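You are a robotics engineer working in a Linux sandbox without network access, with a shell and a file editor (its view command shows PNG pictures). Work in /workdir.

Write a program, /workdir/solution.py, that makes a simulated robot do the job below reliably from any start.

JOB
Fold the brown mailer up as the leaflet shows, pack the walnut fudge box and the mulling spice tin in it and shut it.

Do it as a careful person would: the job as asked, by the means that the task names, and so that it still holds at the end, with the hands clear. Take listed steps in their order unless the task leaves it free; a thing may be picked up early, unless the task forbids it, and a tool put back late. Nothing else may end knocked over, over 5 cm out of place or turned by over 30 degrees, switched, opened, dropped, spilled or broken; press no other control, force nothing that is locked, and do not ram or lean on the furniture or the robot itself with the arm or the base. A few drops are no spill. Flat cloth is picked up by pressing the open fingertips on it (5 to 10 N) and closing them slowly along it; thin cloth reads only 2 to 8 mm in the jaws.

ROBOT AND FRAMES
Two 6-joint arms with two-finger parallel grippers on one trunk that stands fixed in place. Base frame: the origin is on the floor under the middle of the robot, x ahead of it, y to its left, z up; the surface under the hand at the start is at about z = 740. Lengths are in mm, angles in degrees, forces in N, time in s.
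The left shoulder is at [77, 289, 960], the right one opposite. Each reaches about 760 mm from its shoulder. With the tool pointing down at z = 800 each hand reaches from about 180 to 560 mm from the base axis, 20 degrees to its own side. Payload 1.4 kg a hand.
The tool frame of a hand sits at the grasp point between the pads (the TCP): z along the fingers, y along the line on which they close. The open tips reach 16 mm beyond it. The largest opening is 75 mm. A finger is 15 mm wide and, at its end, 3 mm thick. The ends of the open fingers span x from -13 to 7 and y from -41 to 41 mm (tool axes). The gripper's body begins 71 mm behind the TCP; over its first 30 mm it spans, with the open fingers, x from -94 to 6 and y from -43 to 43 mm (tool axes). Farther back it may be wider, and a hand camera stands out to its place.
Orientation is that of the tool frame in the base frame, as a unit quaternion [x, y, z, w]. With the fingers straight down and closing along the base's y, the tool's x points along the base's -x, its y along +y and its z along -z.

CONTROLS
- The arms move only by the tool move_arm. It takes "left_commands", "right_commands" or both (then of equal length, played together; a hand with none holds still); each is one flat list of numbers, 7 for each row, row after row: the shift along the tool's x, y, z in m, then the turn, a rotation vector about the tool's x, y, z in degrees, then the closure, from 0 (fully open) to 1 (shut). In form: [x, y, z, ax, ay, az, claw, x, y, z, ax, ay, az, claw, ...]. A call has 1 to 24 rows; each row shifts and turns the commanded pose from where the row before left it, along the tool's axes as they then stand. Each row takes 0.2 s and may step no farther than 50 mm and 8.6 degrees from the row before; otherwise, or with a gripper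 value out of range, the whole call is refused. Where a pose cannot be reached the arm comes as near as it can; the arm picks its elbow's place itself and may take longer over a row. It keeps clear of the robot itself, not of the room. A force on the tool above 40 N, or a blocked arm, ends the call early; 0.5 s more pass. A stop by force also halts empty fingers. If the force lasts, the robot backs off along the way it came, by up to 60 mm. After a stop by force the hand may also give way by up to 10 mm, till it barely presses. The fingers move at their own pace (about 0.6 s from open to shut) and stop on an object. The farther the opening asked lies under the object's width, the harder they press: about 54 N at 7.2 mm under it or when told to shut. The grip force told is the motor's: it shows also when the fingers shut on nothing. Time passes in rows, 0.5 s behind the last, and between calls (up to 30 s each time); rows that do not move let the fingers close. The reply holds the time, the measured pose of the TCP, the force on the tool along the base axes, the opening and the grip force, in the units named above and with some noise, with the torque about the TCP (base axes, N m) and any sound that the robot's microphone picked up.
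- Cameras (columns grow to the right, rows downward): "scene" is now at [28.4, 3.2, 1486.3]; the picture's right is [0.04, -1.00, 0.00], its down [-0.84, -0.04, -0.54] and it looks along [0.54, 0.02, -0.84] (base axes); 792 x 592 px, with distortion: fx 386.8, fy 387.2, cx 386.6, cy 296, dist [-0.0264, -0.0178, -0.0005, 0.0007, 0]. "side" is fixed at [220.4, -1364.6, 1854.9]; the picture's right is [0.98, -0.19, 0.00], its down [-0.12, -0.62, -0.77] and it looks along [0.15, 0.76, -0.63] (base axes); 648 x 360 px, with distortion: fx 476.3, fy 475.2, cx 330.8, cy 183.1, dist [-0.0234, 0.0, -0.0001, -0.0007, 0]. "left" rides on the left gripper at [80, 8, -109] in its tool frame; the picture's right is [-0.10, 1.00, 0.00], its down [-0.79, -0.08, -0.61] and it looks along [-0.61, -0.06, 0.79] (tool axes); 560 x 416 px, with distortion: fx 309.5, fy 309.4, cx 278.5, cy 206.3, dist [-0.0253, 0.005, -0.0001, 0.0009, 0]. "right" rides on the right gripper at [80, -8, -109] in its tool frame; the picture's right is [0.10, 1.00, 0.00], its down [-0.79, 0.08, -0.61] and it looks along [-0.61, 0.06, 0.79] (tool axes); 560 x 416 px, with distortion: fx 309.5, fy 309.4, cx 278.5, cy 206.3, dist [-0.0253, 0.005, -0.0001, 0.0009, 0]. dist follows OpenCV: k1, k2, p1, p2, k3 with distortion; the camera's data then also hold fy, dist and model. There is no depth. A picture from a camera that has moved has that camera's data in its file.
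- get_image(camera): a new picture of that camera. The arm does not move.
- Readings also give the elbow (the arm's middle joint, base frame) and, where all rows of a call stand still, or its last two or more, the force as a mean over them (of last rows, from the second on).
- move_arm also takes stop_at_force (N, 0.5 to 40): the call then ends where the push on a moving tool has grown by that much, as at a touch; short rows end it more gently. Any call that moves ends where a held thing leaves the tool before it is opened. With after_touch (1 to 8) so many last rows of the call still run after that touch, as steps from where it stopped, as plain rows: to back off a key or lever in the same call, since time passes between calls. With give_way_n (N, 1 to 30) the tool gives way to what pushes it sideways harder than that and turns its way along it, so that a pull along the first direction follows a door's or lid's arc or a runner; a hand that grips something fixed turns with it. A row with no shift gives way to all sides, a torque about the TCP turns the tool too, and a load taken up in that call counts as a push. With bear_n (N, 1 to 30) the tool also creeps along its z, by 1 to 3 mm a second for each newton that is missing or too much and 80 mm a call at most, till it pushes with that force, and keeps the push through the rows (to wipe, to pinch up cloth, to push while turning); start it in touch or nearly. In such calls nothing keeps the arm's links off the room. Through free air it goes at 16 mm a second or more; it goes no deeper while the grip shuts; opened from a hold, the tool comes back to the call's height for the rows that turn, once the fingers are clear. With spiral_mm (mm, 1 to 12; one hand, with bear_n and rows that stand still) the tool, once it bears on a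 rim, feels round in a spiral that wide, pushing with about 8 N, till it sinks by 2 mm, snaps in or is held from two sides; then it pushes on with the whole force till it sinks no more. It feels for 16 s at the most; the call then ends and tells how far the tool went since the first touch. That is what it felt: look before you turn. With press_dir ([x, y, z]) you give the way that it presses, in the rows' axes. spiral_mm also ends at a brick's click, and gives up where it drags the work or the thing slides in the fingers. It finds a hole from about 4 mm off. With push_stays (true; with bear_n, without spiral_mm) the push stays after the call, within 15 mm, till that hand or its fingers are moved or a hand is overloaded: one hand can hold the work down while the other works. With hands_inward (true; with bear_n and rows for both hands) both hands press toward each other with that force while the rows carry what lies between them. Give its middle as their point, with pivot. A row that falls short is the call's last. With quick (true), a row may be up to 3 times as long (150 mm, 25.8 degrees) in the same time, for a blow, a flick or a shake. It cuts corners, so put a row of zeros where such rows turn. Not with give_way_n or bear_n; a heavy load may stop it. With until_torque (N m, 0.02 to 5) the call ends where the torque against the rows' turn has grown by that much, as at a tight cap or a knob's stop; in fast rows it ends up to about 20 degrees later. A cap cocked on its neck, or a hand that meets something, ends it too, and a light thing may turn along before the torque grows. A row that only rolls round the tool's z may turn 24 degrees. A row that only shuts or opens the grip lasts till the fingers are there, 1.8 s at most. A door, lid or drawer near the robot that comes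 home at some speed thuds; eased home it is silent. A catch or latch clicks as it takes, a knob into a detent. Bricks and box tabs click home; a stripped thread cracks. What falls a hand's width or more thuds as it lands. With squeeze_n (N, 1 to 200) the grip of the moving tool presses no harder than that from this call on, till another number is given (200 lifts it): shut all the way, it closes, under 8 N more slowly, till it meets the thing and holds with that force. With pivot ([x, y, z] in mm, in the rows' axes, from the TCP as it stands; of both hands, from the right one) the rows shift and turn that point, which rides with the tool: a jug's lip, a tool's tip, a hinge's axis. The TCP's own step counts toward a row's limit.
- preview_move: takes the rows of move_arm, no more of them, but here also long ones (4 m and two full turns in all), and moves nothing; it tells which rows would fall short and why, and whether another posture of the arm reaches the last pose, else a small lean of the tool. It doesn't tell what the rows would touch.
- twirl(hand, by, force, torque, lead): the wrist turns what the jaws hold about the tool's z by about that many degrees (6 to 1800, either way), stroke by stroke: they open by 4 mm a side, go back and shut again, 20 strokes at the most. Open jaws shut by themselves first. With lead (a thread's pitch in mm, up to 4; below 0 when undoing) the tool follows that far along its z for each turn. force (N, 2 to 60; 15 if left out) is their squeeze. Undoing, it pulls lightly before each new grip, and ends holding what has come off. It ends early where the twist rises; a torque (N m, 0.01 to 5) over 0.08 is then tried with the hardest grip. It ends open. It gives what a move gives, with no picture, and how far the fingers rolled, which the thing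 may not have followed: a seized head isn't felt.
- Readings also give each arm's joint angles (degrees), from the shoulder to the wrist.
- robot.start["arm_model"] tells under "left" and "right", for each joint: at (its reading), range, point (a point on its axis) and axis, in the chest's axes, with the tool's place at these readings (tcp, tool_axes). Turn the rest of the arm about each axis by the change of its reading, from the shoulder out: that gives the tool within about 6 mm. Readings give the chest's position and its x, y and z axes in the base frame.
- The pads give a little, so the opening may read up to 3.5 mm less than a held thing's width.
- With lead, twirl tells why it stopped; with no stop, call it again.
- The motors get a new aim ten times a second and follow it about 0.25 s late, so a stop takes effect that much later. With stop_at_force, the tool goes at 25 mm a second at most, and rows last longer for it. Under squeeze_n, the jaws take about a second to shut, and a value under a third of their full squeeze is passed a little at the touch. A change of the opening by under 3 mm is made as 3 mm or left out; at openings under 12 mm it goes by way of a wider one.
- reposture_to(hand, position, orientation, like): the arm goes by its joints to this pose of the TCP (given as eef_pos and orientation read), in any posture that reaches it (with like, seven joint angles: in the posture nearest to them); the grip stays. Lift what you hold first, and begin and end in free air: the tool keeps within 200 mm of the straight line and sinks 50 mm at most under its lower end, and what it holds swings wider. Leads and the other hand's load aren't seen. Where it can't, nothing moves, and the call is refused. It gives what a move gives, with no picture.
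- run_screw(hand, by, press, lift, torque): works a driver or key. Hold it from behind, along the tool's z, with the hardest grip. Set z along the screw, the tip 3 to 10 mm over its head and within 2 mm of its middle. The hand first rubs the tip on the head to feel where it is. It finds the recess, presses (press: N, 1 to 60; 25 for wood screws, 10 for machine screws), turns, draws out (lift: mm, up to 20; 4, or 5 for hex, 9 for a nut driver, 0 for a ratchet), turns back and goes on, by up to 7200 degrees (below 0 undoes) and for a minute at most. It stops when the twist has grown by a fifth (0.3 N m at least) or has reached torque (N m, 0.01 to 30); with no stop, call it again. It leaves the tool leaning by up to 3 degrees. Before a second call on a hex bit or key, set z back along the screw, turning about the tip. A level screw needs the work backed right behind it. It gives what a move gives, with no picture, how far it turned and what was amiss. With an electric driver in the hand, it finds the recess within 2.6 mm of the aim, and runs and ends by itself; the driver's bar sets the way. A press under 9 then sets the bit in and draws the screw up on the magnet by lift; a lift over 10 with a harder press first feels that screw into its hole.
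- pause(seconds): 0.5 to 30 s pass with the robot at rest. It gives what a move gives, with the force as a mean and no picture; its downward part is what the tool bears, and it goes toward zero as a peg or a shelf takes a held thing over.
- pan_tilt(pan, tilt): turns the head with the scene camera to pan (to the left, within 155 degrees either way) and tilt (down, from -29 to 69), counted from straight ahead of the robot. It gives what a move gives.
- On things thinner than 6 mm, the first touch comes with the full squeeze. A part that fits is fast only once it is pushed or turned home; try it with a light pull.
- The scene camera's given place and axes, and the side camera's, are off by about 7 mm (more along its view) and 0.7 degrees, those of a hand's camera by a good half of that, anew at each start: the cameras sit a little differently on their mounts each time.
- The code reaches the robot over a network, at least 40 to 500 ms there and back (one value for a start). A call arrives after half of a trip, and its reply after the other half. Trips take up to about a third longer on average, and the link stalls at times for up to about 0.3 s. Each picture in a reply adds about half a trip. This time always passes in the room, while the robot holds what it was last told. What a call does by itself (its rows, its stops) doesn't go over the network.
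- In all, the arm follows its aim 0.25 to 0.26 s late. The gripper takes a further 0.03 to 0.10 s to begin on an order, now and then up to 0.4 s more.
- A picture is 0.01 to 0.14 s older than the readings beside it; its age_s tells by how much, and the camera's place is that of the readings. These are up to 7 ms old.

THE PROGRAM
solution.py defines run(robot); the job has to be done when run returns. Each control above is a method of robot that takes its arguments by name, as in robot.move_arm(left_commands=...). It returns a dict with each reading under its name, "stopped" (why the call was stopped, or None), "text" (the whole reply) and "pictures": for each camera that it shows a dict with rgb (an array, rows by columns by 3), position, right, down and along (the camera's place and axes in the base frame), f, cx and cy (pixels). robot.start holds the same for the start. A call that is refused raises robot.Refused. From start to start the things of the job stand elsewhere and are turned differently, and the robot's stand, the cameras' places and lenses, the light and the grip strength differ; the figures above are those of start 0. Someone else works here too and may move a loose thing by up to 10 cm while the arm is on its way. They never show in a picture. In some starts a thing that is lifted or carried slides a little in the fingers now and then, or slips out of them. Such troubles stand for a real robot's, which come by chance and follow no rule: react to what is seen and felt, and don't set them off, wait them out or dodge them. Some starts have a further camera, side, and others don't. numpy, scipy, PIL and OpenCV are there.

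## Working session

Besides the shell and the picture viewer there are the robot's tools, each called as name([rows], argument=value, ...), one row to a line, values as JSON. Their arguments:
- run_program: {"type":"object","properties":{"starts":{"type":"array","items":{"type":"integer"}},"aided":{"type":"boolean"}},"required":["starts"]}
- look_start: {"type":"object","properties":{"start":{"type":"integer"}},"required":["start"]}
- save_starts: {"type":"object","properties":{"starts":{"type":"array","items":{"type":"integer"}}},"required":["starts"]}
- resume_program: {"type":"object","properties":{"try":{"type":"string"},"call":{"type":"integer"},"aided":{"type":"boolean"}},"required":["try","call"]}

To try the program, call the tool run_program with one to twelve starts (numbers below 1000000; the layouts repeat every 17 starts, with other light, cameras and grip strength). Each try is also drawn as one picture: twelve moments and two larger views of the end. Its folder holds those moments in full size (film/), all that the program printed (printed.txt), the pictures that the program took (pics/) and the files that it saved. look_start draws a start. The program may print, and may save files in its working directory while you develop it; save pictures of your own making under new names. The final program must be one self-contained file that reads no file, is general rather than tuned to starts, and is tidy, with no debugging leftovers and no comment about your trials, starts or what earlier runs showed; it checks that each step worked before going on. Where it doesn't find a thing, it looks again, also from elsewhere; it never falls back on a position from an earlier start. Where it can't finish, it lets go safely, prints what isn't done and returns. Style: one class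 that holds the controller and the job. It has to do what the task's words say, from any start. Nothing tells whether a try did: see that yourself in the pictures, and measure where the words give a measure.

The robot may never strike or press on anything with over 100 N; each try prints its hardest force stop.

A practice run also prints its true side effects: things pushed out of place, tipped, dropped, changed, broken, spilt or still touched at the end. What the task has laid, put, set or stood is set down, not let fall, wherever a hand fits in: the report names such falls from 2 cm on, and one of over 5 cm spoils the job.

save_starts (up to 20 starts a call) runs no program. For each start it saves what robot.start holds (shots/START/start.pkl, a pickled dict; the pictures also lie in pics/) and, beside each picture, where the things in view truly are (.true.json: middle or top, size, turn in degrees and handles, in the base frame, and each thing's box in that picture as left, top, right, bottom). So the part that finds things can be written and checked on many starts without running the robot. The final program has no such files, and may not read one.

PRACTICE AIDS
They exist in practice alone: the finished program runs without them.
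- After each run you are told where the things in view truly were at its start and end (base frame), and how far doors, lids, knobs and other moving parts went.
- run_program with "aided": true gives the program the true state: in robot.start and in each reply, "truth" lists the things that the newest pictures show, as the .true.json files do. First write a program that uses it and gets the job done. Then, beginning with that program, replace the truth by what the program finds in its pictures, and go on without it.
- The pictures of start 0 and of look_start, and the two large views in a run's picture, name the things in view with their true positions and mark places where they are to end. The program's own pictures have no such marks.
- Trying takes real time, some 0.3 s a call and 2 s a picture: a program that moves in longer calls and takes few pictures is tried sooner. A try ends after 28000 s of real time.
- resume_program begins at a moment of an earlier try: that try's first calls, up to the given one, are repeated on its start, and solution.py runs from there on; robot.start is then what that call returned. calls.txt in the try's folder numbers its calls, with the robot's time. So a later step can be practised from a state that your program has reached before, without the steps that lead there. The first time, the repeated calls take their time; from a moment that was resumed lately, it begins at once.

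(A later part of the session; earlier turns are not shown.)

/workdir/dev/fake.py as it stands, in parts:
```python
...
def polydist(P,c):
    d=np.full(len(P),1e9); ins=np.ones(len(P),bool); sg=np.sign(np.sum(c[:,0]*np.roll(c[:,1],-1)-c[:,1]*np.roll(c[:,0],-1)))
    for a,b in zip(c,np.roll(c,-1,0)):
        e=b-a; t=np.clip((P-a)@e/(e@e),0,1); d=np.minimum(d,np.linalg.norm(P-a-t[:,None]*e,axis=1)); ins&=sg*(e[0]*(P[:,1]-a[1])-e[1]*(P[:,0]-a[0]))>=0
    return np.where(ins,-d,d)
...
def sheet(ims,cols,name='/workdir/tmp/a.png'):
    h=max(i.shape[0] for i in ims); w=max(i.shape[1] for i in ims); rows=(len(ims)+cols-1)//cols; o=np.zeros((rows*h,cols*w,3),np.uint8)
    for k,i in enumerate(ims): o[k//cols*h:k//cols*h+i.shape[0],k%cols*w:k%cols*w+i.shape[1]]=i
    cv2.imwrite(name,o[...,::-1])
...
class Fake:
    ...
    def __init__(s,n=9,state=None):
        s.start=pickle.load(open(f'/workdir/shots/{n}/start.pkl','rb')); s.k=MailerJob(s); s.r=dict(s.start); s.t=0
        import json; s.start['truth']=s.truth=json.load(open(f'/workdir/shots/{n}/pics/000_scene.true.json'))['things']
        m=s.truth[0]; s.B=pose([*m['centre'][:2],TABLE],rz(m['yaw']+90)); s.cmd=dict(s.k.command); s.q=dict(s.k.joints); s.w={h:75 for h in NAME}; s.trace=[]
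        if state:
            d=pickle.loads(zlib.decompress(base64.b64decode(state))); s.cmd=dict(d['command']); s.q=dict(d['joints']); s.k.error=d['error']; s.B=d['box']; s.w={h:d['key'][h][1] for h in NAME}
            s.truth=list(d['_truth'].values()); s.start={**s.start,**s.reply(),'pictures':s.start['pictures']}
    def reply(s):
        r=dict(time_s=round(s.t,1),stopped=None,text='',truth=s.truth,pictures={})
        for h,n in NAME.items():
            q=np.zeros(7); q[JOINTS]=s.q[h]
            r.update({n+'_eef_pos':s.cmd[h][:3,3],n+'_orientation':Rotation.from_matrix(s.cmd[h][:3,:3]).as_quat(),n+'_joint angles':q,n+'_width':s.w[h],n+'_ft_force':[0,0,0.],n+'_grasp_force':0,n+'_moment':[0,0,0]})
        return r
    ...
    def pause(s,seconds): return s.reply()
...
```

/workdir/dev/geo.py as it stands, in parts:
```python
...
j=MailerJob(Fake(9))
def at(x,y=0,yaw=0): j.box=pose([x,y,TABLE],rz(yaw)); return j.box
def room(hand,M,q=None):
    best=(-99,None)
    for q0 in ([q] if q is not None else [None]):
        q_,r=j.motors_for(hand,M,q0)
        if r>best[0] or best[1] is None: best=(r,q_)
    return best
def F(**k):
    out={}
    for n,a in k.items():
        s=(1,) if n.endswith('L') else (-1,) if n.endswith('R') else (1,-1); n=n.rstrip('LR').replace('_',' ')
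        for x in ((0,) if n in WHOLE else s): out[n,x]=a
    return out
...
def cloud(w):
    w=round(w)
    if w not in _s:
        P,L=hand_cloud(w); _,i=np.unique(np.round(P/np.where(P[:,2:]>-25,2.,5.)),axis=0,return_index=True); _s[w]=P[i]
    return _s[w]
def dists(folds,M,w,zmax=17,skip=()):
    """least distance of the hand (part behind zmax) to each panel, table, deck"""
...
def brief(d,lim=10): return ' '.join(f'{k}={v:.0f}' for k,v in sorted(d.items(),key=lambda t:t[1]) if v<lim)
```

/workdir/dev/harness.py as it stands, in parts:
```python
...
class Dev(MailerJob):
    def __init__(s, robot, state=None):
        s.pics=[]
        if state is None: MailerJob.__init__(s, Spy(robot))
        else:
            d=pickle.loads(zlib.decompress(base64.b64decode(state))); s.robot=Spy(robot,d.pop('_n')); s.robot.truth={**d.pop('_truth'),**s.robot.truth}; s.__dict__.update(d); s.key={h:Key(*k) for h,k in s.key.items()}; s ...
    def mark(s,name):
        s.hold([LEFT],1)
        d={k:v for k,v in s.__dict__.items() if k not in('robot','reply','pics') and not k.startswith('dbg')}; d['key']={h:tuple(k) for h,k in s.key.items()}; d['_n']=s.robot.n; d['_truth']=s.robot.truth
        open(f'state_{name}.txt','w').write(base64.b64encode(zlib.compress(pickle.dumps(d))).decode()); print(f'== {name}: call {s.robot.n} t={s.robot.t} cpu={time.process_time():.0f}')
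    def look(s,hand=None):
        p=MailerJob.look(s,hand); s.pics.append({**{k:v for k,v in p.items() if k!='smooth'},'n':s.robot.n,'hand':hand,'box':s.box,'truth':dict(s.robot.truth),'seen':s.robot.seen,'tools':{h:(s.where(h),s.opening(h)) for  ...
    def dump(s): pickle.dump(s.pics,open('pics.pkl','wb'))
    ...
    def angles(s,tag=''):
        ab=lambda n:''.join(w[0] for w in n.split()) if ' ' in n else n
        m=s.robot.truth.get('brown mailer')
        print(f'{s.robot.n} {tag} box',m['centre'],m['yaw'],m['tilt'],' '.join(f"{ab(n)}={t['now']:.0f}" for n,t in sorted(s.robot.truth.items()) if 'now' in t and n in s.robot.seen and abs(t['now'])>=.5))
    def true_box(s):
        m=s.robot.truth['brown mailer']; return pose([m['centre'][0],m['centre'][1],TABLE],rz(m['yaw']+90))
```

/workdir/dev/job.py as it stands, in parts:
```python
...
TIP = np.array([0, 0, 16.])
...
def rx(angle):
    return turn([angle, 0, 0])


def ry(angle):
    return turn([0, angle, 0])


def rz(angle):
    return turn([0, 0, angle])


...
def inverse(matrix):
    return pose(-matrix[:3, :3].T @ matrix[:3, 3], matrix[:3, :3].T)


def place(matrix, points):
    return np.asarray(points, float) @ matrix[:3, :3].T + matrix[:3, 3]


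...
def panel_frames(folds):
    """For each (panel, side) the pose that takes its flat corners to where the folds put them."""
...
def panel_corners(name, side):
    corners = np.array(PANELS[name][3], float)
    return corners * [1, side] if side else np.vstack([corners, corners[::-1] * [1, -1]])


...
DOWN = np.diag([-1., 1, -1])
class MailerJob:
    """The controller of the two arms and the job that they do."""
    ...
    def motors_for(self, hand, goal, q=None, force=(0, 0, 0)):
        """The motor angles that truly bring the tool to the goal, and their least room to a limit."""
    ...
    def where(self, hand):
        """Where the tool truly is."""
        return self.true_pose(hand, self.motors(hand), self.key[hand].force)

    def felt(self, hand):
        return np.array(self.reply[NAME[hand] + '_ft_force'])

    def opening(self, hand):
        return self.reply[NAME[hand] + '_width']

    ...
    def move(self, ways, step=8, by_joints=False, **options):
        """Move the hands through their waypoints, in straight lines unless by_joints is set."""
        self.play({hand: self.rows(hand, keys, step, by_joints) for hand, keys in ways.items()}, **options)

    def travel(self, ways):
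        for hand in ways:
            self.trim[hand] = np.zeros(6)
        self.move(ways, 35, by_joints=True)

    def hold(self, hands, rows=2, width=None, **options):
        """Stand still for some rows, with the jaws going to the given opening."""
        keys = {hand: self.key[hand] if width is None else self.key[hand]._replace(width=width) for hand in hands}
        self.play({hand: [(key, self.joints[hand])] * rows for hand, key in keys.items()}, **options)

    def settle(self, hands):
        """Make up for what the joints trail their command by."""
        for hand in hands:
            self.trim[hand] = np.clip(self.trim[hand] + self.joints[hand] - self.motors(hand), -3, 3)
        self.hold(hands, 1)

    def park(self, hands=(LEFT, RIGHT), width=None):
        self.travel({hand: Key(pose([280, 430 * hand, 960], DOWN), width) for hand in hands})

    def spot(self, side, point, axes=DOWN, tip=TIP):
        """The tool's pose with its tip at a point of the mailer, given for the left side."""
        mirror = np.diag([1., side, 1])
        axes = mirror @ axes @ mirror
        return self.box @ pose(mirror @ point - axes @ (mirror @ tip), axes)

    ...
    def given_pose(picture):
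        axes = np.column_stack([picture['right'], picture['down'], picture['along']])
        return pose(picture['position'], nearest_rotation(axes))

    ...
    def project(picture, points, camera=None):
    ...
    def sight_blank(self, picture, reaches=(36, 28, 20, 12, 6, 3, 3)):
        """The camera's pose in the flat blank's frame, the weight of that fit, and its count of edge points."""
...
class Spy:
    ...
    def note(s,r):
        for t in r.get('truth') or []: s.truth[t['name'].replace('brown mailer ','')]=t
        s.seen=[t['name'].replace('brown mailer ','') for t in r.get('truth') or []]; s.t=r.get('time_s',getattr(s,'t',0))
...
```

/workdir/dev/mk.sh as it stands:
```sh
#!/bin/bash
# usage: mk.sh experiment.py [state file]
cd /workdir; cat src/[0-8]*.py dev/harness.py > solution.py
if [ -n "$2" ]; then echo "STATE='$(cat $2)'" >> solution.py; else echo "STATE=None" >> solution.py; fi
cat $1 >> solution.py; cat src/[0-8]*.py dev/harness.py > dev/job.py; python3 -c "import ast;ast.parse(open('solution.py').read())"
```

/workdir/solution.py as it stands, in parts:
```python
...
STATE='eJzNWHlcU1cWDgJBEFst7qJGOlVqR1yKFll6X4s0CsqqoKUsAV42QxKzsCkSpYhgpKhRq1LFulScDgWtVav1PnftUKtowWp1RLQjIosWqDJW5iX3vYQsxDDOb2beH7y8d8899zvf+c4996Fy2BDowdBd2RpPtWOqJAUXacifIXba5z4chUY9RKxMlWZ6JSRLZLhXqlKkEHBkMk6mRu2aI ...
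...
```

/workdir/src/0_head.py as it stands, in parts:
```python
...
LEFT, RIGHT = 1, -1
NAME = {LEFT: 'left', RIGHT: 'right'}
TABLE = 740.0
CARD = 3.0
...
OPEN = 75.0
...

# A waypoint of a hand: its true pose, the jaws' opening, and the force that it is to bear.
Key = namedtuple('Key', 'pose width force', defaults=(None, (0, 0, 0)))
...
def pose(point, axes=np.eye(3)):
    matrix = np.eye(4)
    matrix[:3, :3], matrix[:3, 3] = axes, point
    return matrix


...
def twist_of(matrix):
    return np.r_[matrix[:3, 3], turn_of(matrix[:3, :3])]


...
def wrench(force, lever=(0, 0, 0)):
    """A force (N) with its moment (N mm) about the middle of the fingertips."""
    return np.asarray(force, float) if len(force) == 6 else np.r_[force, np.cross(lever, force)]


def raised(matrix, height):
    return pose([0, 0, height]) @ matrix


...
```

```bash
cd /workdir; cat > tmp/g2.py <<'E'
import sys; sys.path.insert(0,'/workdir/dev')
from geo import *
import itertools
P0=cloud(0)
def ev(al,r,v,ph,ps,sg):
    c,s=np.cos(np.radians(al)),np.sin(np.radians(al)); n=np.array([s,0,-c])
    A=ry(90-al)@rx(-ph)@ry(ps)@DOWN@rz(sg)
    tip=P0[P0[:,2]>10]-TIP; off=-(tip@A.T@n).min()
    p=np.array([59+r*c,v,1.5+r*s])+n*(1.5+off); M=j.spot(1,p,A)
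    W=place(inverse(j.box)@M,P0); Fr=panel_frames(F(back=al)); Q=place(inverse(Fr['back',0]),W)
    out={}
    for k in (('back',0),('lid',0),('tuck',0),('wing',1),('back ear',1)):
        d=polydist(Q[:,:2],panel_corners(*k)); m=(P0[:,2]<-4)
        out[k[0]]=np.maximum(d[m],-Q[m,2]).min()
    body=W[P0[:,2]<-20]; out['table']=(body[:,2]-3-np.where(body[:,1]>230,18,0)).min(); rm=room(1,M)[0]
    return min(min(out.values()),rm/3,6),out,rm,A
for X in (360,420):
  at(X)
  for al,r,v in ((22,130,120),(30,120,100),(40,100,80),(50,85,80),(65,70,80),(90,55,80),(130,55,80)):
    res=[(ev(al,r,v,ph,ps,sg),ph,ps,sg) for ph in (40,50,60,70,80) for ps in (6,15,25) for sg in (-60,-30,0,30,60,90)]
    res.sort(key=lambda t:-t[0][0])
    print(X,al,r,v,' | '.join(f'{t[1:]} {t[0][0]:.0f}' for t in res[:6]),'::',brief(res[0][0][1]),'room %.0f'%res[0][0][2])
E
time python3 tmp/g2.py
```

```text
360 22 130 120 (40, 6, 60) -33 | (40, 6, 90) -33 | (40, 15, 60) -33 | (40, 15, 90) -33 | (50, 6, 60) -33 | (50, 6, 90) -33 :: table=-17 wing=-1 room -99
360 30 120 100 (40, 6, -60) -33 | (40, 6, -30) -33 | (40, 6, 0) -33 | (40, 6, 30) -33 | (40, 6, 60) -33 | (40, 6, 90) -33 :: table=-24 wing=-4 room -99
360 40 100 80 (40, 6, -60) -33 | (40, 6, -30) -33 | (40, 6, 0) -33 | (40, 6, 30) -33 | (40, 6, 60) -33 | (40, 6, 90) -33 :: wing=-7 table=-7 lid=3 room -99
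360 50 85 80 (40, 6, -60) -33 | (40, 6, -30) -33 | (40, 6, 0) -33 | (40, 6, 30) -33 | (40, 6, 60) -33 | (40, 6, 90) -33 :: wing=-7 lid=3 table=10 room -99
360 65 70 80 (60, 6, 0) 1 | (80, 6, 30) -1 | (50, 6, -30) -1 | (70, 6, 30) -2 | (60, 6, -60) -4 | (60, 6, -30) -4 :: wing=2 lid=8 table=10 room 3
360 90 55 80 (40, 15, 0) 5 | (50, 15, 0) 5 | (60, 15, 0) 5 | (70, 15, 0) 5 | (60, 15, -30) 4 | (70, 15, 30) 4 :: lid=5 wing=5 back=6 back ear=8 room 27
360 130 55 80 (40, 25, -30) 6 | (40, 25, 0) 6 | (40, 25, 30) 6 | (50, 25, -30) 6 | (50, 25, 0) 6 | (50, 25, 30) 6 :: wing=6 lid=8 back=8 back ear=10 room 56
420 22 130 120 (40, 6, 60) -33 | (40, 6, 90) -33 | (40, 15, 60) -33 | (40, 15, 90) -33 | (50, 6, 60) -33 | (50, 6, 90) -33 :: table=-17 wing=-1 room -99
420 30 120 100 (40, 6, -60) -33 | (40, 6, -30) -33 | (40, 6, 0) -33 | (40, 6, 30) -33 | (40, 6, 60) -33 | (40, 6, 90) -33 :: table=-24 wing=-4 room -99
420 40 100 80 (40, 6, -60) -33 | (40, 6, -30) -33 | (40, 6, 0) -33 | (40, 6, 30) -33 | (40, 6, 60) -33 | (40, 6, 90) -33 :: wing=-7 table=-7 lid=3 room -99
420 50 85 80 (40, 6, -60) -33 | (40, 6, -30) -33 | (40, 6, 0) -33 | (40, 6, 30) -33 | (40, 6, 60) -33 | (40, 6, 90) -33 :: wing=-7 lid=3 table=10 room -99
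420 65 70 80 (40, 6, -60) -33 | (40, 6, -30) -33 | (40, 6, 0) -33 | (40, 6, 30) -33 | (40, 6, 60) -33 | (40, 6, 90) -33 :: wing=-7 lid=3 tuck=7 room -99
420 90 55 80 (40, 6, 0) 2 | (50, 6, 0) 2 | (60, 6, 0) 2 | (70, 6, 0) 2 | (80, 6, 0) 2 | (60, 6, -30) 2 :: lid=2 wing=2 back=5 back ear=8 room 31
420 130 55 80 (40, 25, -30) 6 | (40, 25, 0) 6 | (40, 25, 30) 6 | (50, 25, -30) 6 | (50, 25, 0) 6 | (50, 25, 30) 6 :: wing=6 lid=8 back=8 back ear=10 room 56
real	0m22.617s
user	0m21.730s
sys	0m0.080s
```

```bash
cd /workdir
python3 - <<'E'
import sys; sys.path.insert(0,'/workdir/dev')
from fake import *
import json
ims=[]
for n in range(17):
    st=pickle.load(open(f'shots/{n}/start.pkl','rb')); j=MailerJob(Fake(n)); p=dict(st['pictures']['scene']); p['pose']=j.given_pose(p)
    X,Y=np.meshgrid(np.arange(1000,0,-4.),np.arange(800,-800,-4.),indexing='ij'); px=j.project(p,np.stack([X,Y,X*0+740],-1)).astype(np.float32)
    im=cv2.remap(p['rgb'],px[...,0],px[...,1],cv2.INTER_LINEAR)
    for y in (380,0,-380): cv2.circle(im,((800-y)//4,(1000-360)//4),3,(0,255,0),-1)
    cv2.putText(im,str(n),(5,20),0,.7,(255,255,0),2); ims.append(im)
    T={t['name']:t for t in json.load(open(f'shots/{n}/pics/000_scene.true.json'))['things']}
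    print(n,*[(T[k]['centre'][:2],T[k]['yaw']) if k in T else None for k in('brown mailer','walnut fudge box','mulling spice tin')])
sheet(ims,4)
E
```

```text
0 ([371.0, -37.0], -75.0) ([422.0, 274.0], -93.0) ([411.0, -343.0], -93.0)
1 ([370.0, 121.0], -83.0) ([399.0, 478.0], -88.0) ([443.0, -190.0], -102.0)
2 ([407.0, 55.0], -110.0) ([489.0, 379.0], -78.0) ([482.0, -251.0], -80.0)
3 ([419.0, -17.0], -72.0) ([482.0, 275.0], -78.0) ([489.0, -351.0], -96.0)
4 ([272.0, -24.0], -107.0) ([328.0, 281.0], -102.0) ([344.0, -349.0], -73.0)
5 ([413.0, -81.0], -98.0) ([437.0, 274.0], -103.0) ([479.0, -360.0], -97.0)
6 ([427.0, 8.0], -85.0) ([492.0, 307.0], -92.0) ([454.0, -302.0], -99.0)
7 ([393.0, 77.0], -70.0) ([396.0, 364.0], -81.0) ([414.0, -250.0], -60.0)
8 ([320.0, 95.0], -61.0) ([373.0, 409.0], -83.0) ([393.0, -192.0], -68.0)
9 ([405.0, -68.0], -94.0) ([436.0, 265.0], -119.0) ([462.0, -382.0], -77.0)
10 ([329.0, 90.0], -58.0) ([350.0, 386.0], -90.0) ([342.0, -267.0], -98.0)
11 ([319.0, 28.0], -129.0) ([363.0, 383.0], -102.0) ([357.0, -271.0], -78.0)
12 ([325.0, 164.0], -85.0) ([372.0, 461.0], -97.0) ([345.0, -169.0], -118.0)
13 ([303.0, -9.0], -91.0) ([345.0, 327.0], -78.0) ([355.0, -322.0], -82.0)
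14 ([449.0, -8.0], -80.0) ([451.0, 338.0], -81.0) ([464.0, -319.0], -83.0)
15 ([282.0, -49.0], -109.0) ([312.0, 255.0], -90.0) ([316.0, -357.0], -82.0)
16 ([333.0, 18.0], -67.0) ([362.0, 380.0], -79.0) ([371.0, -276.0], -96.0)
```

View /workdir/tmp/a.png

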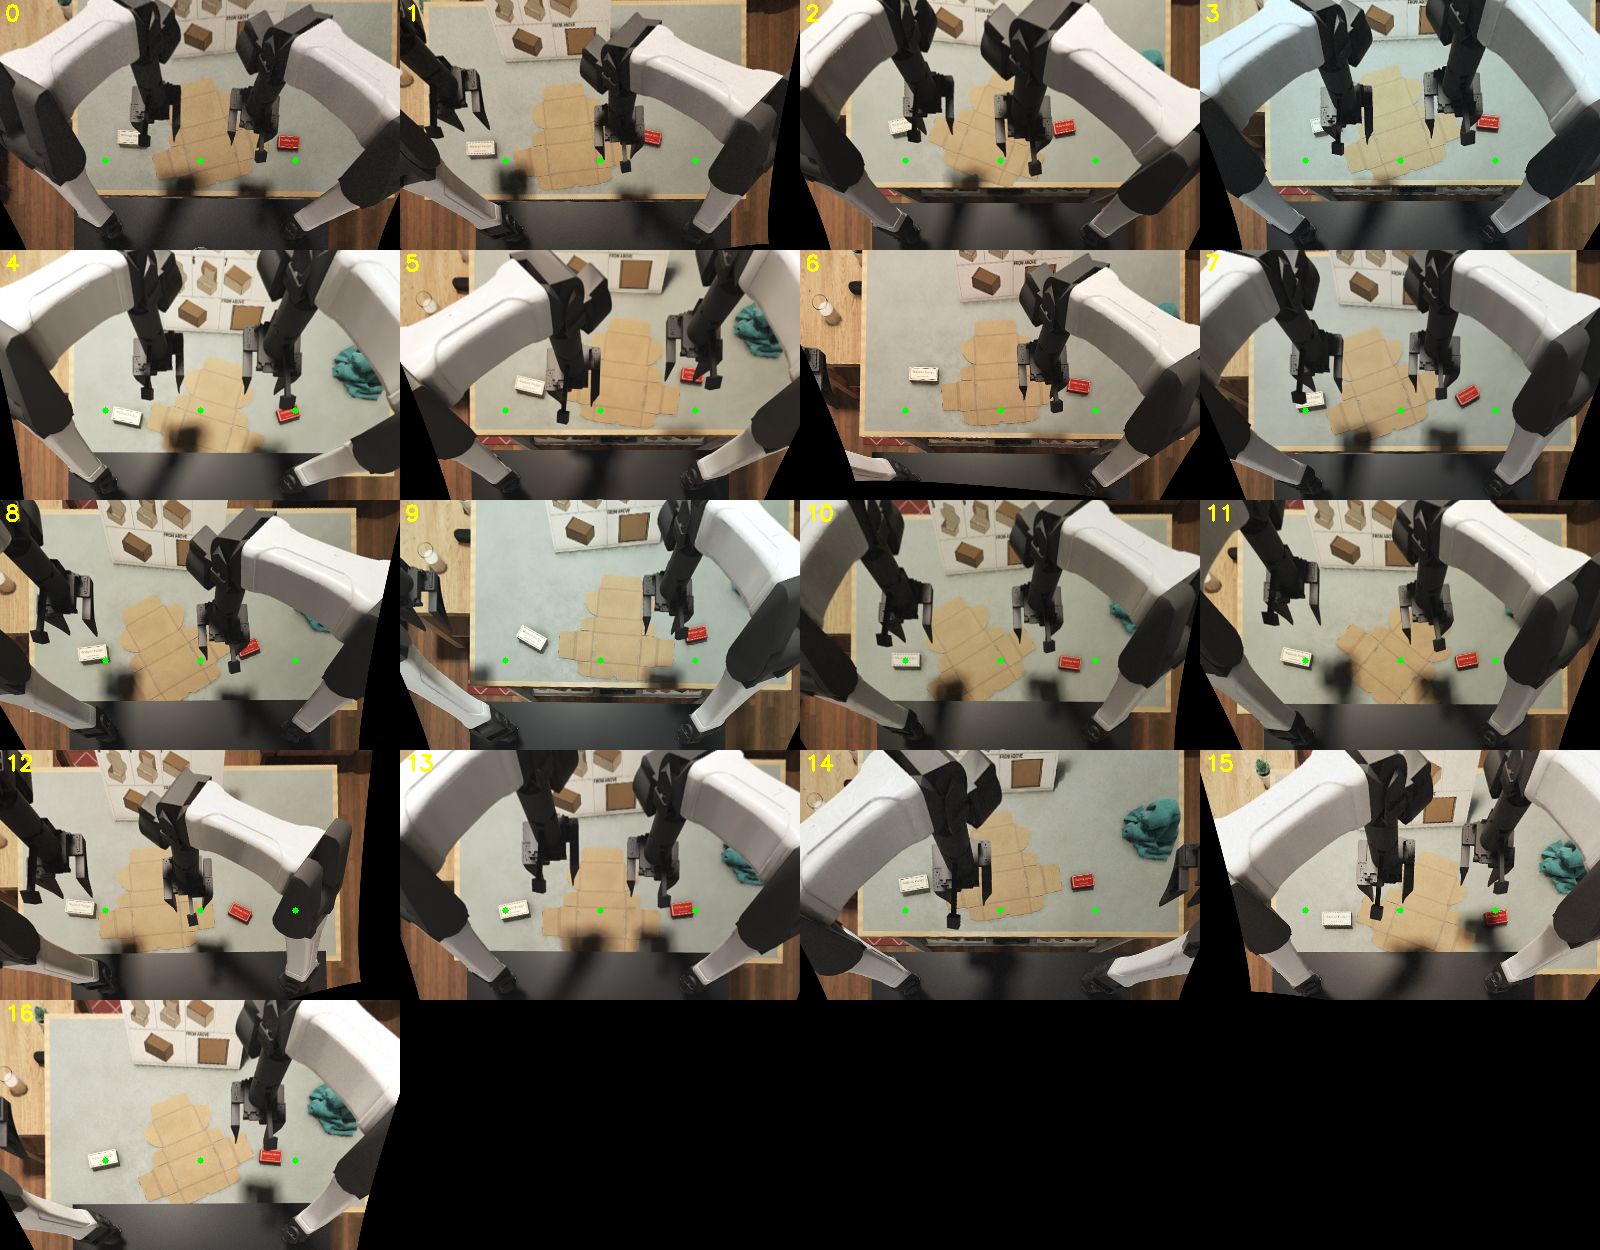

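```bash
cd /workdir; python3 - <<'E'
h=open('src/0_head.py').read()
h=h.replace("# A waypoint of a hand","""# The things to pack, each with the hand that is nearer to it: name, length, width, height.
Thing = namedtuple('Thing', 'name length width height')
THINGS = {LEFT: Thing('walnut fudge box', 110, 52, 20), RIGHT: Thing('mulling spice tin', 85, 50, 18)}

# A waypoint of a hand""").replace("        self.slipped = False\n","        self.slipped = False\n        self.things = {}\n")
open('src/0_head.py','w').write(h)
E
cat > src/4_things.py <<'E'
    # ---------------------------------------------------------------- the things to pack

    def grip_for(self, hand, places):
        """The tool's pose in a thing's frame that leaves the arm most room at all the thing's places."""
        grips = []
        for flip in 0, 180:
            for lean in 0, -12, -24, 12:
                axes = rz(flip) @ ry(lean) @ DOWN
                grip = pose([0, 0, 5 + abs(lean) / 8] - axes @ (TIP + [-2, 0, 0]), axes)
                room = min(self.motors_for(hand, raised(at @ grip, lift))[1] for at in places for lift in (0, 85))
                grips.append((min(room, 15) - abs(lean) / 10, grip))
        return max(grips, key=lambda entry: entry[0])

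    def carry(self, goals):
        """Take each hand's thing and set it down at its goal."""
        grips = {}
        for hand, goal in list(goals.items()):
            choices = [(*self.grip_for(hand, [self.things[hand], at]), at) for at in (goal, goal @ pose([0, 0, 0], rz(180)))]
            _, grips[hand], goals[hand] = max(choices, key=lambda choice: choice[0])
        self.travel({hand: [Key(raised(self.things[hand] @ grips[hand], 70), OPEN)] * 2 for hand in goals})
        self.move({hand: [raised(self.things[hand] @ grips[hand], 25)] * 2 for hand in goals}, 15)
        self.settle(goals)
        self.move({hand: self.things[hand] @ grips[hand] for hand in goals}, 8)
        self.hold(goals, 4, 35, squeeze_n=8)
        self.move({hand: raised(self.key[hand].pose, 30) for hand in goals}, 10)
        self.travel({hand: raised(goal @ grips[hand], 30) for hand, goal in goals.items()})
        self.move({hand: [raised(goal @ grips[hand], 6), goal @ grips[hand]] for hand, goal in goals.items()}, 6)
        self.hold(goals, 3, OPEN)
        self.move({hand: raised(self.key[hand].pose, 70) for hand in goals}, 25)
        self.things.update(goals)

    def drag(self, goal):
        """Slide the blank to the goal under one hand's open fingertips."""
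        hand = LEFT if self.box[1, 3] + goal[1, 3] > 0 else RIGHT
        start, axes = self.box, ry(-12) @ DOWN
        touch = inverse(start) @ self.spot(hand, [-10, 35, CARD], axes, TIP + [2, 0, 0])
        self.travel({hand: [Key(raised(start @ touch, 50), OPEN), raised(start @ touch, 8)]})
        self.move({hand: [start @ touch, Key(start @ touch, force=(0, 0, 9))]}, 4)
        drift = goal[:3, 3] - start[:3, 3]
        rub = -4 * drift / max(np.linalg.norm(drift), 20) + [0, 0, 9]
        self.move({hand: [Key(start @ touch, force=rub), Key(goal @ touch, force=rub), Key(goal @ touch, force=(0, 0, 9))]}, 10)
        self.move({hand: [goal @ touch, raised(goal @ touch, 70)]}, 25)
        self.box = goal

E
cat > src/5_fold.py <<'E'
    # ---------------------------------------------------------------- folding

    def pinch(self, hand, end, roll, width, lean=30, ask=None, lift=-.5, force=20):
        """The waypoint with one fingertip pressed on the side wall by an ear, and the other beyond that ear.

        The end is 1 for the back wall and -1 for the front wall; the hand rolls about the pressed tip."""
        tip = np.array([5, -end * (width / 2 + 1.2), 16])
        goal = self.spot(hand, [47 * end, 112, CARD + lift], ry(-end * roll) @ rx(-lean) @ rz(-90) @ DOWN, tip)
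        lever = goal[:3, :3] @ (tip * [1, hand, 0]) * (roll > -2)
        return Key(goal, width if ask is None else ask, wrench([0, 0, force], lever))

E
cat >> dev/harness.py <<'E'
    def true_things(s):
        for h,t in THINGS.items():
            m=s.robot.truth[t.name]; s.things[h]=pose([*m['centre'][:2],TABLE],rz(m['yaw']))
    def items(s,tag=''): print(tag,[(s.robot.truth[t.name]['centre'],s.robot.truth[t.name]['yaw'],s.robot.truth[t.name]['tilt']) for t in THINGS.values()])
E
sed -i 's/s.__dict__.update(d); s.key=/s.things={}; s.__dict__.update(d); s.key=/' dev/harness.py
cat > dev/e15.py <<'E'
def run(robot):
    j=Dev(robot,STATE); j.box=pose([405.2,-68.2,TABLE],rz(-4.1)); j.true_things()
    j.carry({h:pose([360,390*h,TABLE]) for h in NAME}); j.park(); j.look(); j.items('parked')
    j.drag(pose([370,0,TABLE])); j.park(); p=j.look(); j.angles('dragged')
    cam,w,n=j.sight_blank(p); j.box=p['pose']@inverse(cam); print(n,twist_of(j.box))
    j.box=j.true_box(); j.mark('std')
    H=list(NAME); end=1
    def show(tag):
        j.angles(tag); print('    ',[(np.round(place(inverse(j.box)@j.where(h),[5,-end*h*(j.opening(h)/2+1.2),16]),1).tolist(),j.felt(h).round().tolist(),j.opening(h),j.reply[NAME[h]+'_grasp_force']) for h in H])
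    K=lambda h,*a,**k: j.pinch(h,end,*a,**k)
    j.travel({h:[K(h,-2.4,75,lift=70,force=0),K(h,-2.4,75,lift=8,force=0)] for h in H}); j.settle(H)
    j.move({h:[K(h,-2.4,75,lift=0,force=0),K(h,-2.4,75)] for h in H},3); show('down')
    w={h:70 for h in H}
    for k in range(3):
        j.move({h:[K(h,-2.1 if k==0 else -1.5,w[h],ask=w[h]-10)]*4 for h in H},squeeze_n=10); show('sq'); w={h:j.opening(h)+1 for h in H}
        top=(24,50,50)[k]
        j.move({h:K(h,top,w[h],ask=w[h]-12) for h in H},5); show(top)
        j.move({h:[K(h,top,75)]*3+[K(h,-1.5,75,lean=30+15*(k==2))] for h in H}); show('back')
        a=j.robot.truth['back wall']['now']; w={h:min(70,12+59*np.cos(np.radians(a))) for h in H}
    j.mark('b3')
    j.move({h:[K(h,0,x,45) for x in np.arange(70,35,-5)] for h in H},squeeze_n=20); show('shut'); j.look()
    for top in (20,40,50,56):
        j.move({h:K(h,top,35,45) for h in H},5); show(top)
    j.look(); j.robot.pause(seconds=9); show('dwell')
    j.move({h:[K(h,56,50,45),K(h,20,50,45)] for h in H}); show('rest'); j.dump()
E
dev/mk.sh dev/e15.py runs/016_start9/state_cal.txt; python3 dev/fake.py 9 | tail -3 | cut -c1-200
cat > tmp/g3.py <<'E'
import sys; sys.path.insert(0,'/workdir/dev')
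from geo import *
at(370)
for end,wall in ((1,'back'),(-1,'front')):
  for roll,w,lean,al in ((-2.4,75,30,0),(24,70,30,28),(50,68,30,62),(50,64,30,80),(50,75,30,30),(0,75,45,36),(0,35,45,65),(20,35,45,88),(40,35,45,108),(56,35,45,122),(42,15,45,128)):
    K=j.pinch(1,end,roll,w,lean); f=F(back=al) if end==1 else F(back=74,front=al)
    print(wall,roll,w,lean,al,'room %.0f'%room(1,K.pose)[0],brief(dists(f,K.pose,w,-8)))
E
python3 tmp/g3.py
```

```text
     [([-2.3, 138.6, -61.3], [0.0, 0.0, 0.0], np.float64(35.0), 0), ([1.0, -127.5, -51.1], [0.0, 0.0, 0.0], np.float64(35.0), 0)]
114 rest box [405.0, -68.0, 742.0] -94.0 0 
     [([14.7, 137.8, -26.7], [0.0, 0.0, 0.0], np.float64(50.0), 0), ([20.6, -131.5, -19.4], [0.0, 0.0, 0.0], np.float64(50.0), 0)]
back -2.4 75 30 0 room 50 
back 24 70 30 28 room 49 
back 50 68 30 62 room 27 outerL=9
back 50 64 30 80 room 26 wingL=-1 back earL=7 outerL=8
back 50 75 30 30 room 27 outerL=8
back 0 75 45 36 room 44 wingL=-9
back 0 35 45 65 room 44 wingL=-9 back earL=-4 lid=5
back 20 35 45 88 room 45 wingL=-9 back earL=2 lid=3
back 40 35 45 108 room 29 wingL=-9 lid=3 back earL=4 outerL=9
back 56 35 45 122 room 1 wingL=-9 lid=3 innerL=4 outerL=4 topL=4 back earL=5 table=7
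back 42 15 45 128 room 26 wingL=-9 back earL=2 lid=3 outerL=8
front -2.4 75 30 0 room 31 
front 24 70 30 28 room 49 
front 50 68 30 62 room 9 lid=5 wingL=5 outerL=9
front 50 64 30 80 room 9 lid=3 wingL=4 front earL=7 outerL=8
front 50 75 30 30 room 9 wingL=7 lid=8 outerL=9
front 0 75 45 36 room 26 
front 0 35 45 65 room 31 front earL=-4
front 20 35 45 88 room 39 front earL=2
front 40 35 45 108 room 32 front earL=4 outerL=9 wingL=9
front 56 35 45 122 room 7 back earL=-9 wingL=2 back=2 outerL=4 front earL=5 innerL=6 table=7 topL=8
front 42 15 45 128 room 28 wingL=-3 front earL=2 outerL=9 back earL=9
```

```bash
cd /workdir; cat > tmp/g3.py <<'E'
import sys; sys.path.insert(0,'/workdir/dev')
from geo import *
def P(end,roll,w,lean,v,yaw=0):
    tip=np.array([5,-end*(w/2+1.2),16]); return j.spot(1,[50*end,v,2.5],ry(-end*roll)@rz(yaw)@rx(-lean)@rz(-90)@DOWN,tip)
def bend(M,w,al):
    """least equal backward bend of lid and wing that puts the whole hand on their inner side"""
    W=place(inverse(j.box)@M,cloud(w))
    for b in range(0,40,2):
        Fr=panel_frames(F(back=al,lid=-b,wing=-b)); bad=False
        for k in (('wing',1),('lid',0)):
            Q=place(inverse(Fr[k]),W); bad|=((polydist(Q[:,:2],panel_corners(*k))<0)&(Q[:,2]<3)).any()
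        if not bad: return b
    return 99
for X in (370,400):
  at(X)
  for roll,lean in ((50,45),(56,45),(56,38),(60,35),(62,30)):
    r,q=room(1,P(1,roll,35,lean,115)); print(X,roll,lean,'%.0f'%r,q, brief(dists(F(back=120),P(1,roll,35,lean,115),35,-8,('wing','lid','back ear'))))
at(370)
for v in (112,120,126):
  for lean in (30,38,45,52):
    print(v,lean,[bend(P(1,0,w,lean,v),w,al) for al,w in ((22,75),(30,75),(36,75),(36,60),(50,48),(60,39),(65,35),(70,30),(80,20))])
E
python3 tmp/g3.py
```

```text
370 50 45 14 [ 20.3  44.1 150.7 -73.6  61.4 -75.2] outerL=6 table=9
370 56 45 2 [ 21.2  50.2 152.2 -86.2  63.2 -76.8] innerL=4 outerL=4 topL=6 table=7
370 56 38 5 [ 26.3  47.9 152.7 -83.4  74.6 -75. ] outerL=5 topL=8 innerL=8 table=8
370 60 35 -2 [ 29.3  51.8 153.  -90.3  81.1 -75.5] deck=-1 topL=4 outerL=4 innerL=7 table=7 back=9
370 62 30 -3 [ 33.4  52.8 152.4 -91.1  90.1 -74.8] deck=-12 outerL=3 back=5 topL=5 table=6 innerL=10
400 50 45 21 [ 18.2  44.3 144.  -66.6  59.6 -76.5] outerL=6 table=9
400 56 45 9 [ 19.   49.3 146.  -78.5  61.2 -78. ] innerL=4 outerL=4 topL=6 table=7
400 56 38 12 [ 23.6  47.4 146.5 -76.3  72.1 -76.3] outerL=5 topL=8 innerL=8 table=8
400 60 35 5 [ 26.2  50.7 147.2 -83.2  78.2 -76.8] topL=4 outerL=4 innerL=7 table=7 back=9
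400 62 30 3 [ 30.   51.7 146.9 -84.5  86.9 -76.2] outerL=3 back=5 topL=5 table=6 innerL=10
112 30 [99, 99, 99, 24, 34, 99, 99, 99, 99]
112 38 [99, 99, 99, 10, 18, 24, 32, 34, 38]
112 45 [22, 99, 99, 0, 8, 16, 18, 22, 26]
112 52 [0, 99, 99, 0, 2, 8, 14, 16, 20]
120 30 [6, 32, 99, 4, 16, 24, 32, 36, 99]
120 38 [2, 16, 28, 0, 8, 14, 18, 22, 26]
120 45 [0, 10, 18, 0, 2, 8, 14, 16, 22]
120 52 [0, 0, 8, 0, 0, 6, 8, 12, 16]
126 30 [0, 14, 26, 0, 10, 20, 22, 26, 32]
126 38 [0, 8, 18, 0, 4, 10, 14, 18, 22]
126 45 [0, 0, 8, 0, 0, 6, 10, 14, 20]
126 52 [0, 0, 2, 0, 0, 4, 8, 10, 16]
```

```bash
cd /workdir; sed -i 's/\[47 \* end, 112, CARD/[47 * end, 120, CARD/; s/lean=30, ask/lean=45, ask/' src/5_fold.py
python3 - <<'E'
s=open('/workdir/dev/e15.py').read()
s=s.replace("[K(h,top,75)]*3+[K(h,-1.5,75,lean=30+15*(k==2))]","[K(h,top,75)]*3+[K(h,-1.5,(75,75,70)[k])]").replace("np.arange(70,35,-5)","np.arange(65,24,-5)").replace("for top in (20,40,50,56):","for top in (20,40,50):").replace("K(h,top,35,45)","K(h,top,25,45)").replace("[K(h,56,50,45),K(h,20,50,45)]","[K(h,50,45,45),K(h,20,45,45)]").replace("-2.4","-3").replace("-2.1 if","-2.8 if").replace("[370,0,","[385,0,")
open('/workdir/dev/e15.py','w').write(s)
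E
dev/mk.sh dev/e15.py runs/016_start9/state_cal.txt; python3 dev/fake.py 9 | tail -1 | cut -c1-200
```

```text
     [([14.2, 145.3, -26.6], [0.0, 0.0, 0.0], np.float64(45.0), 0), ([20.4, -139.1, -19.4], [0.0, 0.0, 0.0], np.float64(45.0), 0)]
```

resume_program(try="runs/016_start9", call=73, aided=true)

```text
start 9: the program ran to its end; ended at 228 s after 40 calls; force stops 0; side effects: gift box right back ear is still touched; gift box left back ear is still touched; gift box right side is still touched; gift box left side is still touched; picture: runs/026_start9/film.png
truly, at the start (base frame, mm): brown mailer middle [405.0, -68.0, 741.0], turned -94.0 degrees; walnut fudge box middle [436.0, 265.0, 750.0], turned -119.0 degrees; brown mailer inside top [409.0, -68.0, 743.0], turned -94.0 degrees; mulling spice tin middle [462.0, -382.0, 749.0], turned -77.0 degrees; brown mailer right outer wall middle [396.0, -198.0, 741.0], turned to -0.0 degrees (shut 90.0, open 0.0); brown mailer right front ear middle [307.0, -183.0, 741.0], turned to -0.0 degrees (shut 90.0, open 0.0); brown mailer right wall top middle [393.0, -233.0, 741.0], turned to 0.0 degrees (shut 90.0, open 0.0); brown mailer right inner wall middle [391.0, -267.0, 741.0], turned to 0.0 degrees (shut 90.0, open 0.0); brown mailer front wall middle [315.0, -62.0, 741.0], turned to 0.0 degrees (shut 90.0, open 0.0); brown mailer right back ear middle [485.0, -195.0, 741.0], turned to 0.0 degrees (shut 90.0, open 0.0); brown mailer back wall middle [495.0, -74.0, 741.0], turned to -0.0 degrees (shut 90.0, open 0.0); brown mailer right lid wing middle [577.0, -191.0, 741.0], turned to 0.0 degrees (shut 90.0, open 0.0); brown mailer left front ear middle [324.0, 59.0, 741.0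], turned to -0.0 degrees (shut 90.0, open 0.0); brown mailer left outer wall middle [414.0, 61.0, 741.0], turned to -0.0 degrees (shut 90.0, open 0.0); brown mailer lid middle [584.0, -81.0, 741.0], turned to -0.0 degrees (shut 90.0, open 0.0); brown mailer left back ear middle [502.0, 47.0, 741.0], turned to 0.0 degrees (shut 90.0, open 0.0)
truly, at the end (base frame, mm): brown mailer middle [380.0, -28.0, 742.0], turned -96.0 degrees; walnut fudge box middle [363.0, 387.0, 750.0], turned -180.0 degrees; brown mailer inside top [384.0, -28.0, 744.0], turned -96.0 degrees; mulling spice tin middle [361.0, -391.0, 749.0], turned 0.0 degrees; brown mailer right back ear middle [453.0, -157.0, 756.0], turned to 0.7 degrees (shut 90.0, open 0.0); brown mailer left back ear middle [476.0, 84.0, 756.0], turned to 0.9 degrees (shut 90.0, open 0.0); brown mailer left outer wall middle [392.0, 101.0, 742.0], turned to -0.0 degrees (shut 90.0, open 0.0); brown mailer right outer wall middle [367.0, -157.0, 742.0], turned to -0.0 degrees (shut 90.0, open 0.0); brown mailer right lid wing middle [534.0, -154.0, 799.0], turned to -0.0 degrees (shut 90.0, open 0.0); brown mailer left lid wing middle [555.0, 66.0, 799.0], turned to -0.0 degrees (shut 90.0, open 0.0); brown mailer left wall top middle [396.0, 136.0, 742.0], turned to 0.9 degrees (shut 90.0, open 0.0); brown mailer right wall top middle [364.0, -192.0, 742.0], turned to 0.2 degrees (shut 90.0, open 0.0); brown mailer left inner wall middle [399.0, 170.0, 743.0], turned to -0.0 degrees (shut 90.0, open 0.0); brown mailer right inner wall middle [361.0, -226.0, 742.0], turned to -0.0 degrees (shut 90.0, open 0.0); brown mailer back wall middle [466.0, -36.0, 757.0], turned to 29.5 degrees (shut 90.0, open 0.0); brown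 mailer lid middle [544.0, -44.0, 799.0], turned to -0.8 degrees (shut 90.0, open 0.0)
truly, parts that move: brown mailer right outer wall turns from 90 (shut) to 0 (open) degrees: -0 at the start, -0 to -0 on the way, -0 at the end; brown mailer right front ear turns from 90 (shut) to 0 (open) degrees: -0 at the start, -0 to -0 on the way, 0 at the end; brown mailer right wall top turns from 90 (shut) to 0 (open) degrees: 0 at the start, 0 to 0.2 on the way, 0.2 at the end; brown mailer right inner wall turns from 90 (shut) to 0 (open) degrees: 0 at the start, 0 to 0 on the way, -0 at the end; brown mailer front wall turns from 90 (shut) to 0 (open) degrees: 0 at the start, 0 to 0 on the way, 0 at the end; brown mailer right back ear turns from 90 (shut) to 0 (open) degrees: 0 at the start, 0 to 3.9 on the way, 0.7 at the end; brown mailer back wall turns from 90 (shut) to 0 (open) degrees: -0 at the start, -0 to 60.8 on the way, 29.5 at the end; brown mailer right lid wing turns from 90 (shut) to 0 (open) degrees: 0 at the start, 0 to 0 on the way, -0 at the end
24 box [389.0, -28.0, 742.0] -95.0 0 bw=25 lbe=5 rbe=4
     [([57.1, 118.9, 4.1], [4.0, -3.0, 13.0], 54.8, 13.4), ([55.6, -120.6, 4.2], [5.0, 3.0, 8.0], 55.0, 7.6)]
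98 back box [389.0, -28.0, 742.0] -95.0 0 bw=4 lbe=1 lid=-1 rbe=1
     [([44.7, 118.0, 2.4], [-3.0, 0.0, 17.0], 74.8, 0.1), ([45.1, -117.1, 3.0], [-2.0, 1.0, 16.0], 75.0, 0.0)]
99 sq box [389.0, -28.0, 742.0] -95.0 0 bw=5 lbe=0 lid=-1 rbe=1
     [([53.9, 116.3, 2.7], [3.0, -0.0, 18.0], 60.5, 0.7), ([52.3, -116.3, 3.0], [2.0, -1.0, 18.0], 60.5, 0.4)]
100 50 box [386.0, -28.0, 742.0] -95.0 0 bw=4 lbe=1 rbe=1
     [([51.0, 119.1, 4.4], [4.0, -4.0, 12.0], 47.9, 0.0), ([47.3, -120.5, 4.9], [5.0, 4.0, 11.0], 49.8, 0.2)]
101 back box [386.0, -28.0, 742.0] -95.0 0 bw=4 lbe=1 lid=-1 rbe=1
     [([45.0, 117.4, 2.5], [-3.0, 1.0, 19.0], 74.5, 0.0), ([45.2, -116.9, 2.9], [-3.0, -1.0, 18.0], 74.8, 0.2)]
102 sq box [386.0, -28.0, 742.0] -95.0 0 bw=4 lid=-1 rbe=1
     [([51.2, 116.7, 2.4], [1.0, -1.0, 17.0], 60.3, 1.2), ([50.2, -116.6, 2.7], [-1.0, 0.0, 17.0], 60.1, 0.8)]
103 50 box [386.0, -28.0, 742.0] -95.0 0 bw=6 lbe=1 rbe=1
     [([41.7, 111.8, 4.4], [-5.0, 4.0, 23.0], 47.7, 0.0), ([42.3, -116.8, 4.3], [2.0, 2.0, 14.0], 47.9, 0.0)]
104 back box [386.0, -28.0, 742.0] -95.0 0 bw=6 lbe=1 lid=-1 rbe=1
     [([42.5, 118.4, 2.5], [-4.0, 0.0, 18.0], 70.8, 0.0), ([43.9, -116.7, 2.5], [-2.0, 1.0, 18.0], 71.0, 0.0)]
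== b3: call 105 t=208.5 cpu=1
106 shut box [384.0, -28.0, 742.0] -95.0 0 bw=13 lbe=2 lid=-1 rbe=3
     [([51.0, 116.0, 2.5], [6.0, -1.0, 14.0], 55.0, 16.6), ([49.3, -115.9, 2.5], [6.0, 0.0, 14.0], 55.0, 16.4)]
108 20 box [380.0, -28.0, 742.0] -95.0 0 bw=31 lbe=1 lid=-1 rbe=2
     [([47.3, 115.4, 2.9], [3.0, -1.0, 17.0], 54.8, 16.9), ([45.4, -116.3, 3.0], [7.0, 1.0, 15.0], 55.0, 17.3)]
109 40 box [380.0, -28.0, 742.0] -95.0 0 bw=51 lid=-1 rbe=1
     [([46.6, 114.0, 3.2], [1.0, 1.0, 20.0], 54.6, 16.3), ([44.3, -115.4, 3.6], [6.0, 2.0, 16.0], 55.0, 17.4)]
110 50 box [380.0, -28.0, 742.0] -95.0 0 bw=61 lbe=-1 lwt=1 lid=-1 rbe=1
     [([46.3, 114.0, 2.5], [3.0, -0.0, 21.0], 55.0, 17.7), ([44.2, -115.9, 3.8], [4.0, 2.0, 17.0], 54.8, 16.9)]
112 dwell box [380.0, -28.0, 742.0] -95.0 0 bw=61 lbe=-1 lwt=1 lid=-1 rbe=1
     [([46.3, 114.0, 2.5], [3.0, -0.0, 21.0], 55.0, 17.7), ([44.2, -115.9, 3.8], [4.0, 2.0, 17.0], 54.8, 16.9)]
113 rest box [380.0, -28.0, 742.0] -96.0 1 bw=30 lbe=1 lwt=1 lid=-1 rbe=1
     [([48.3, 116.4, 3.1], [3.0, -2.0, 15.0], 54.6, 16.3), ([47.0, -117.1, 3.6], [-0.0, -0.0, 18.0], 54.8, 16.6)]
```

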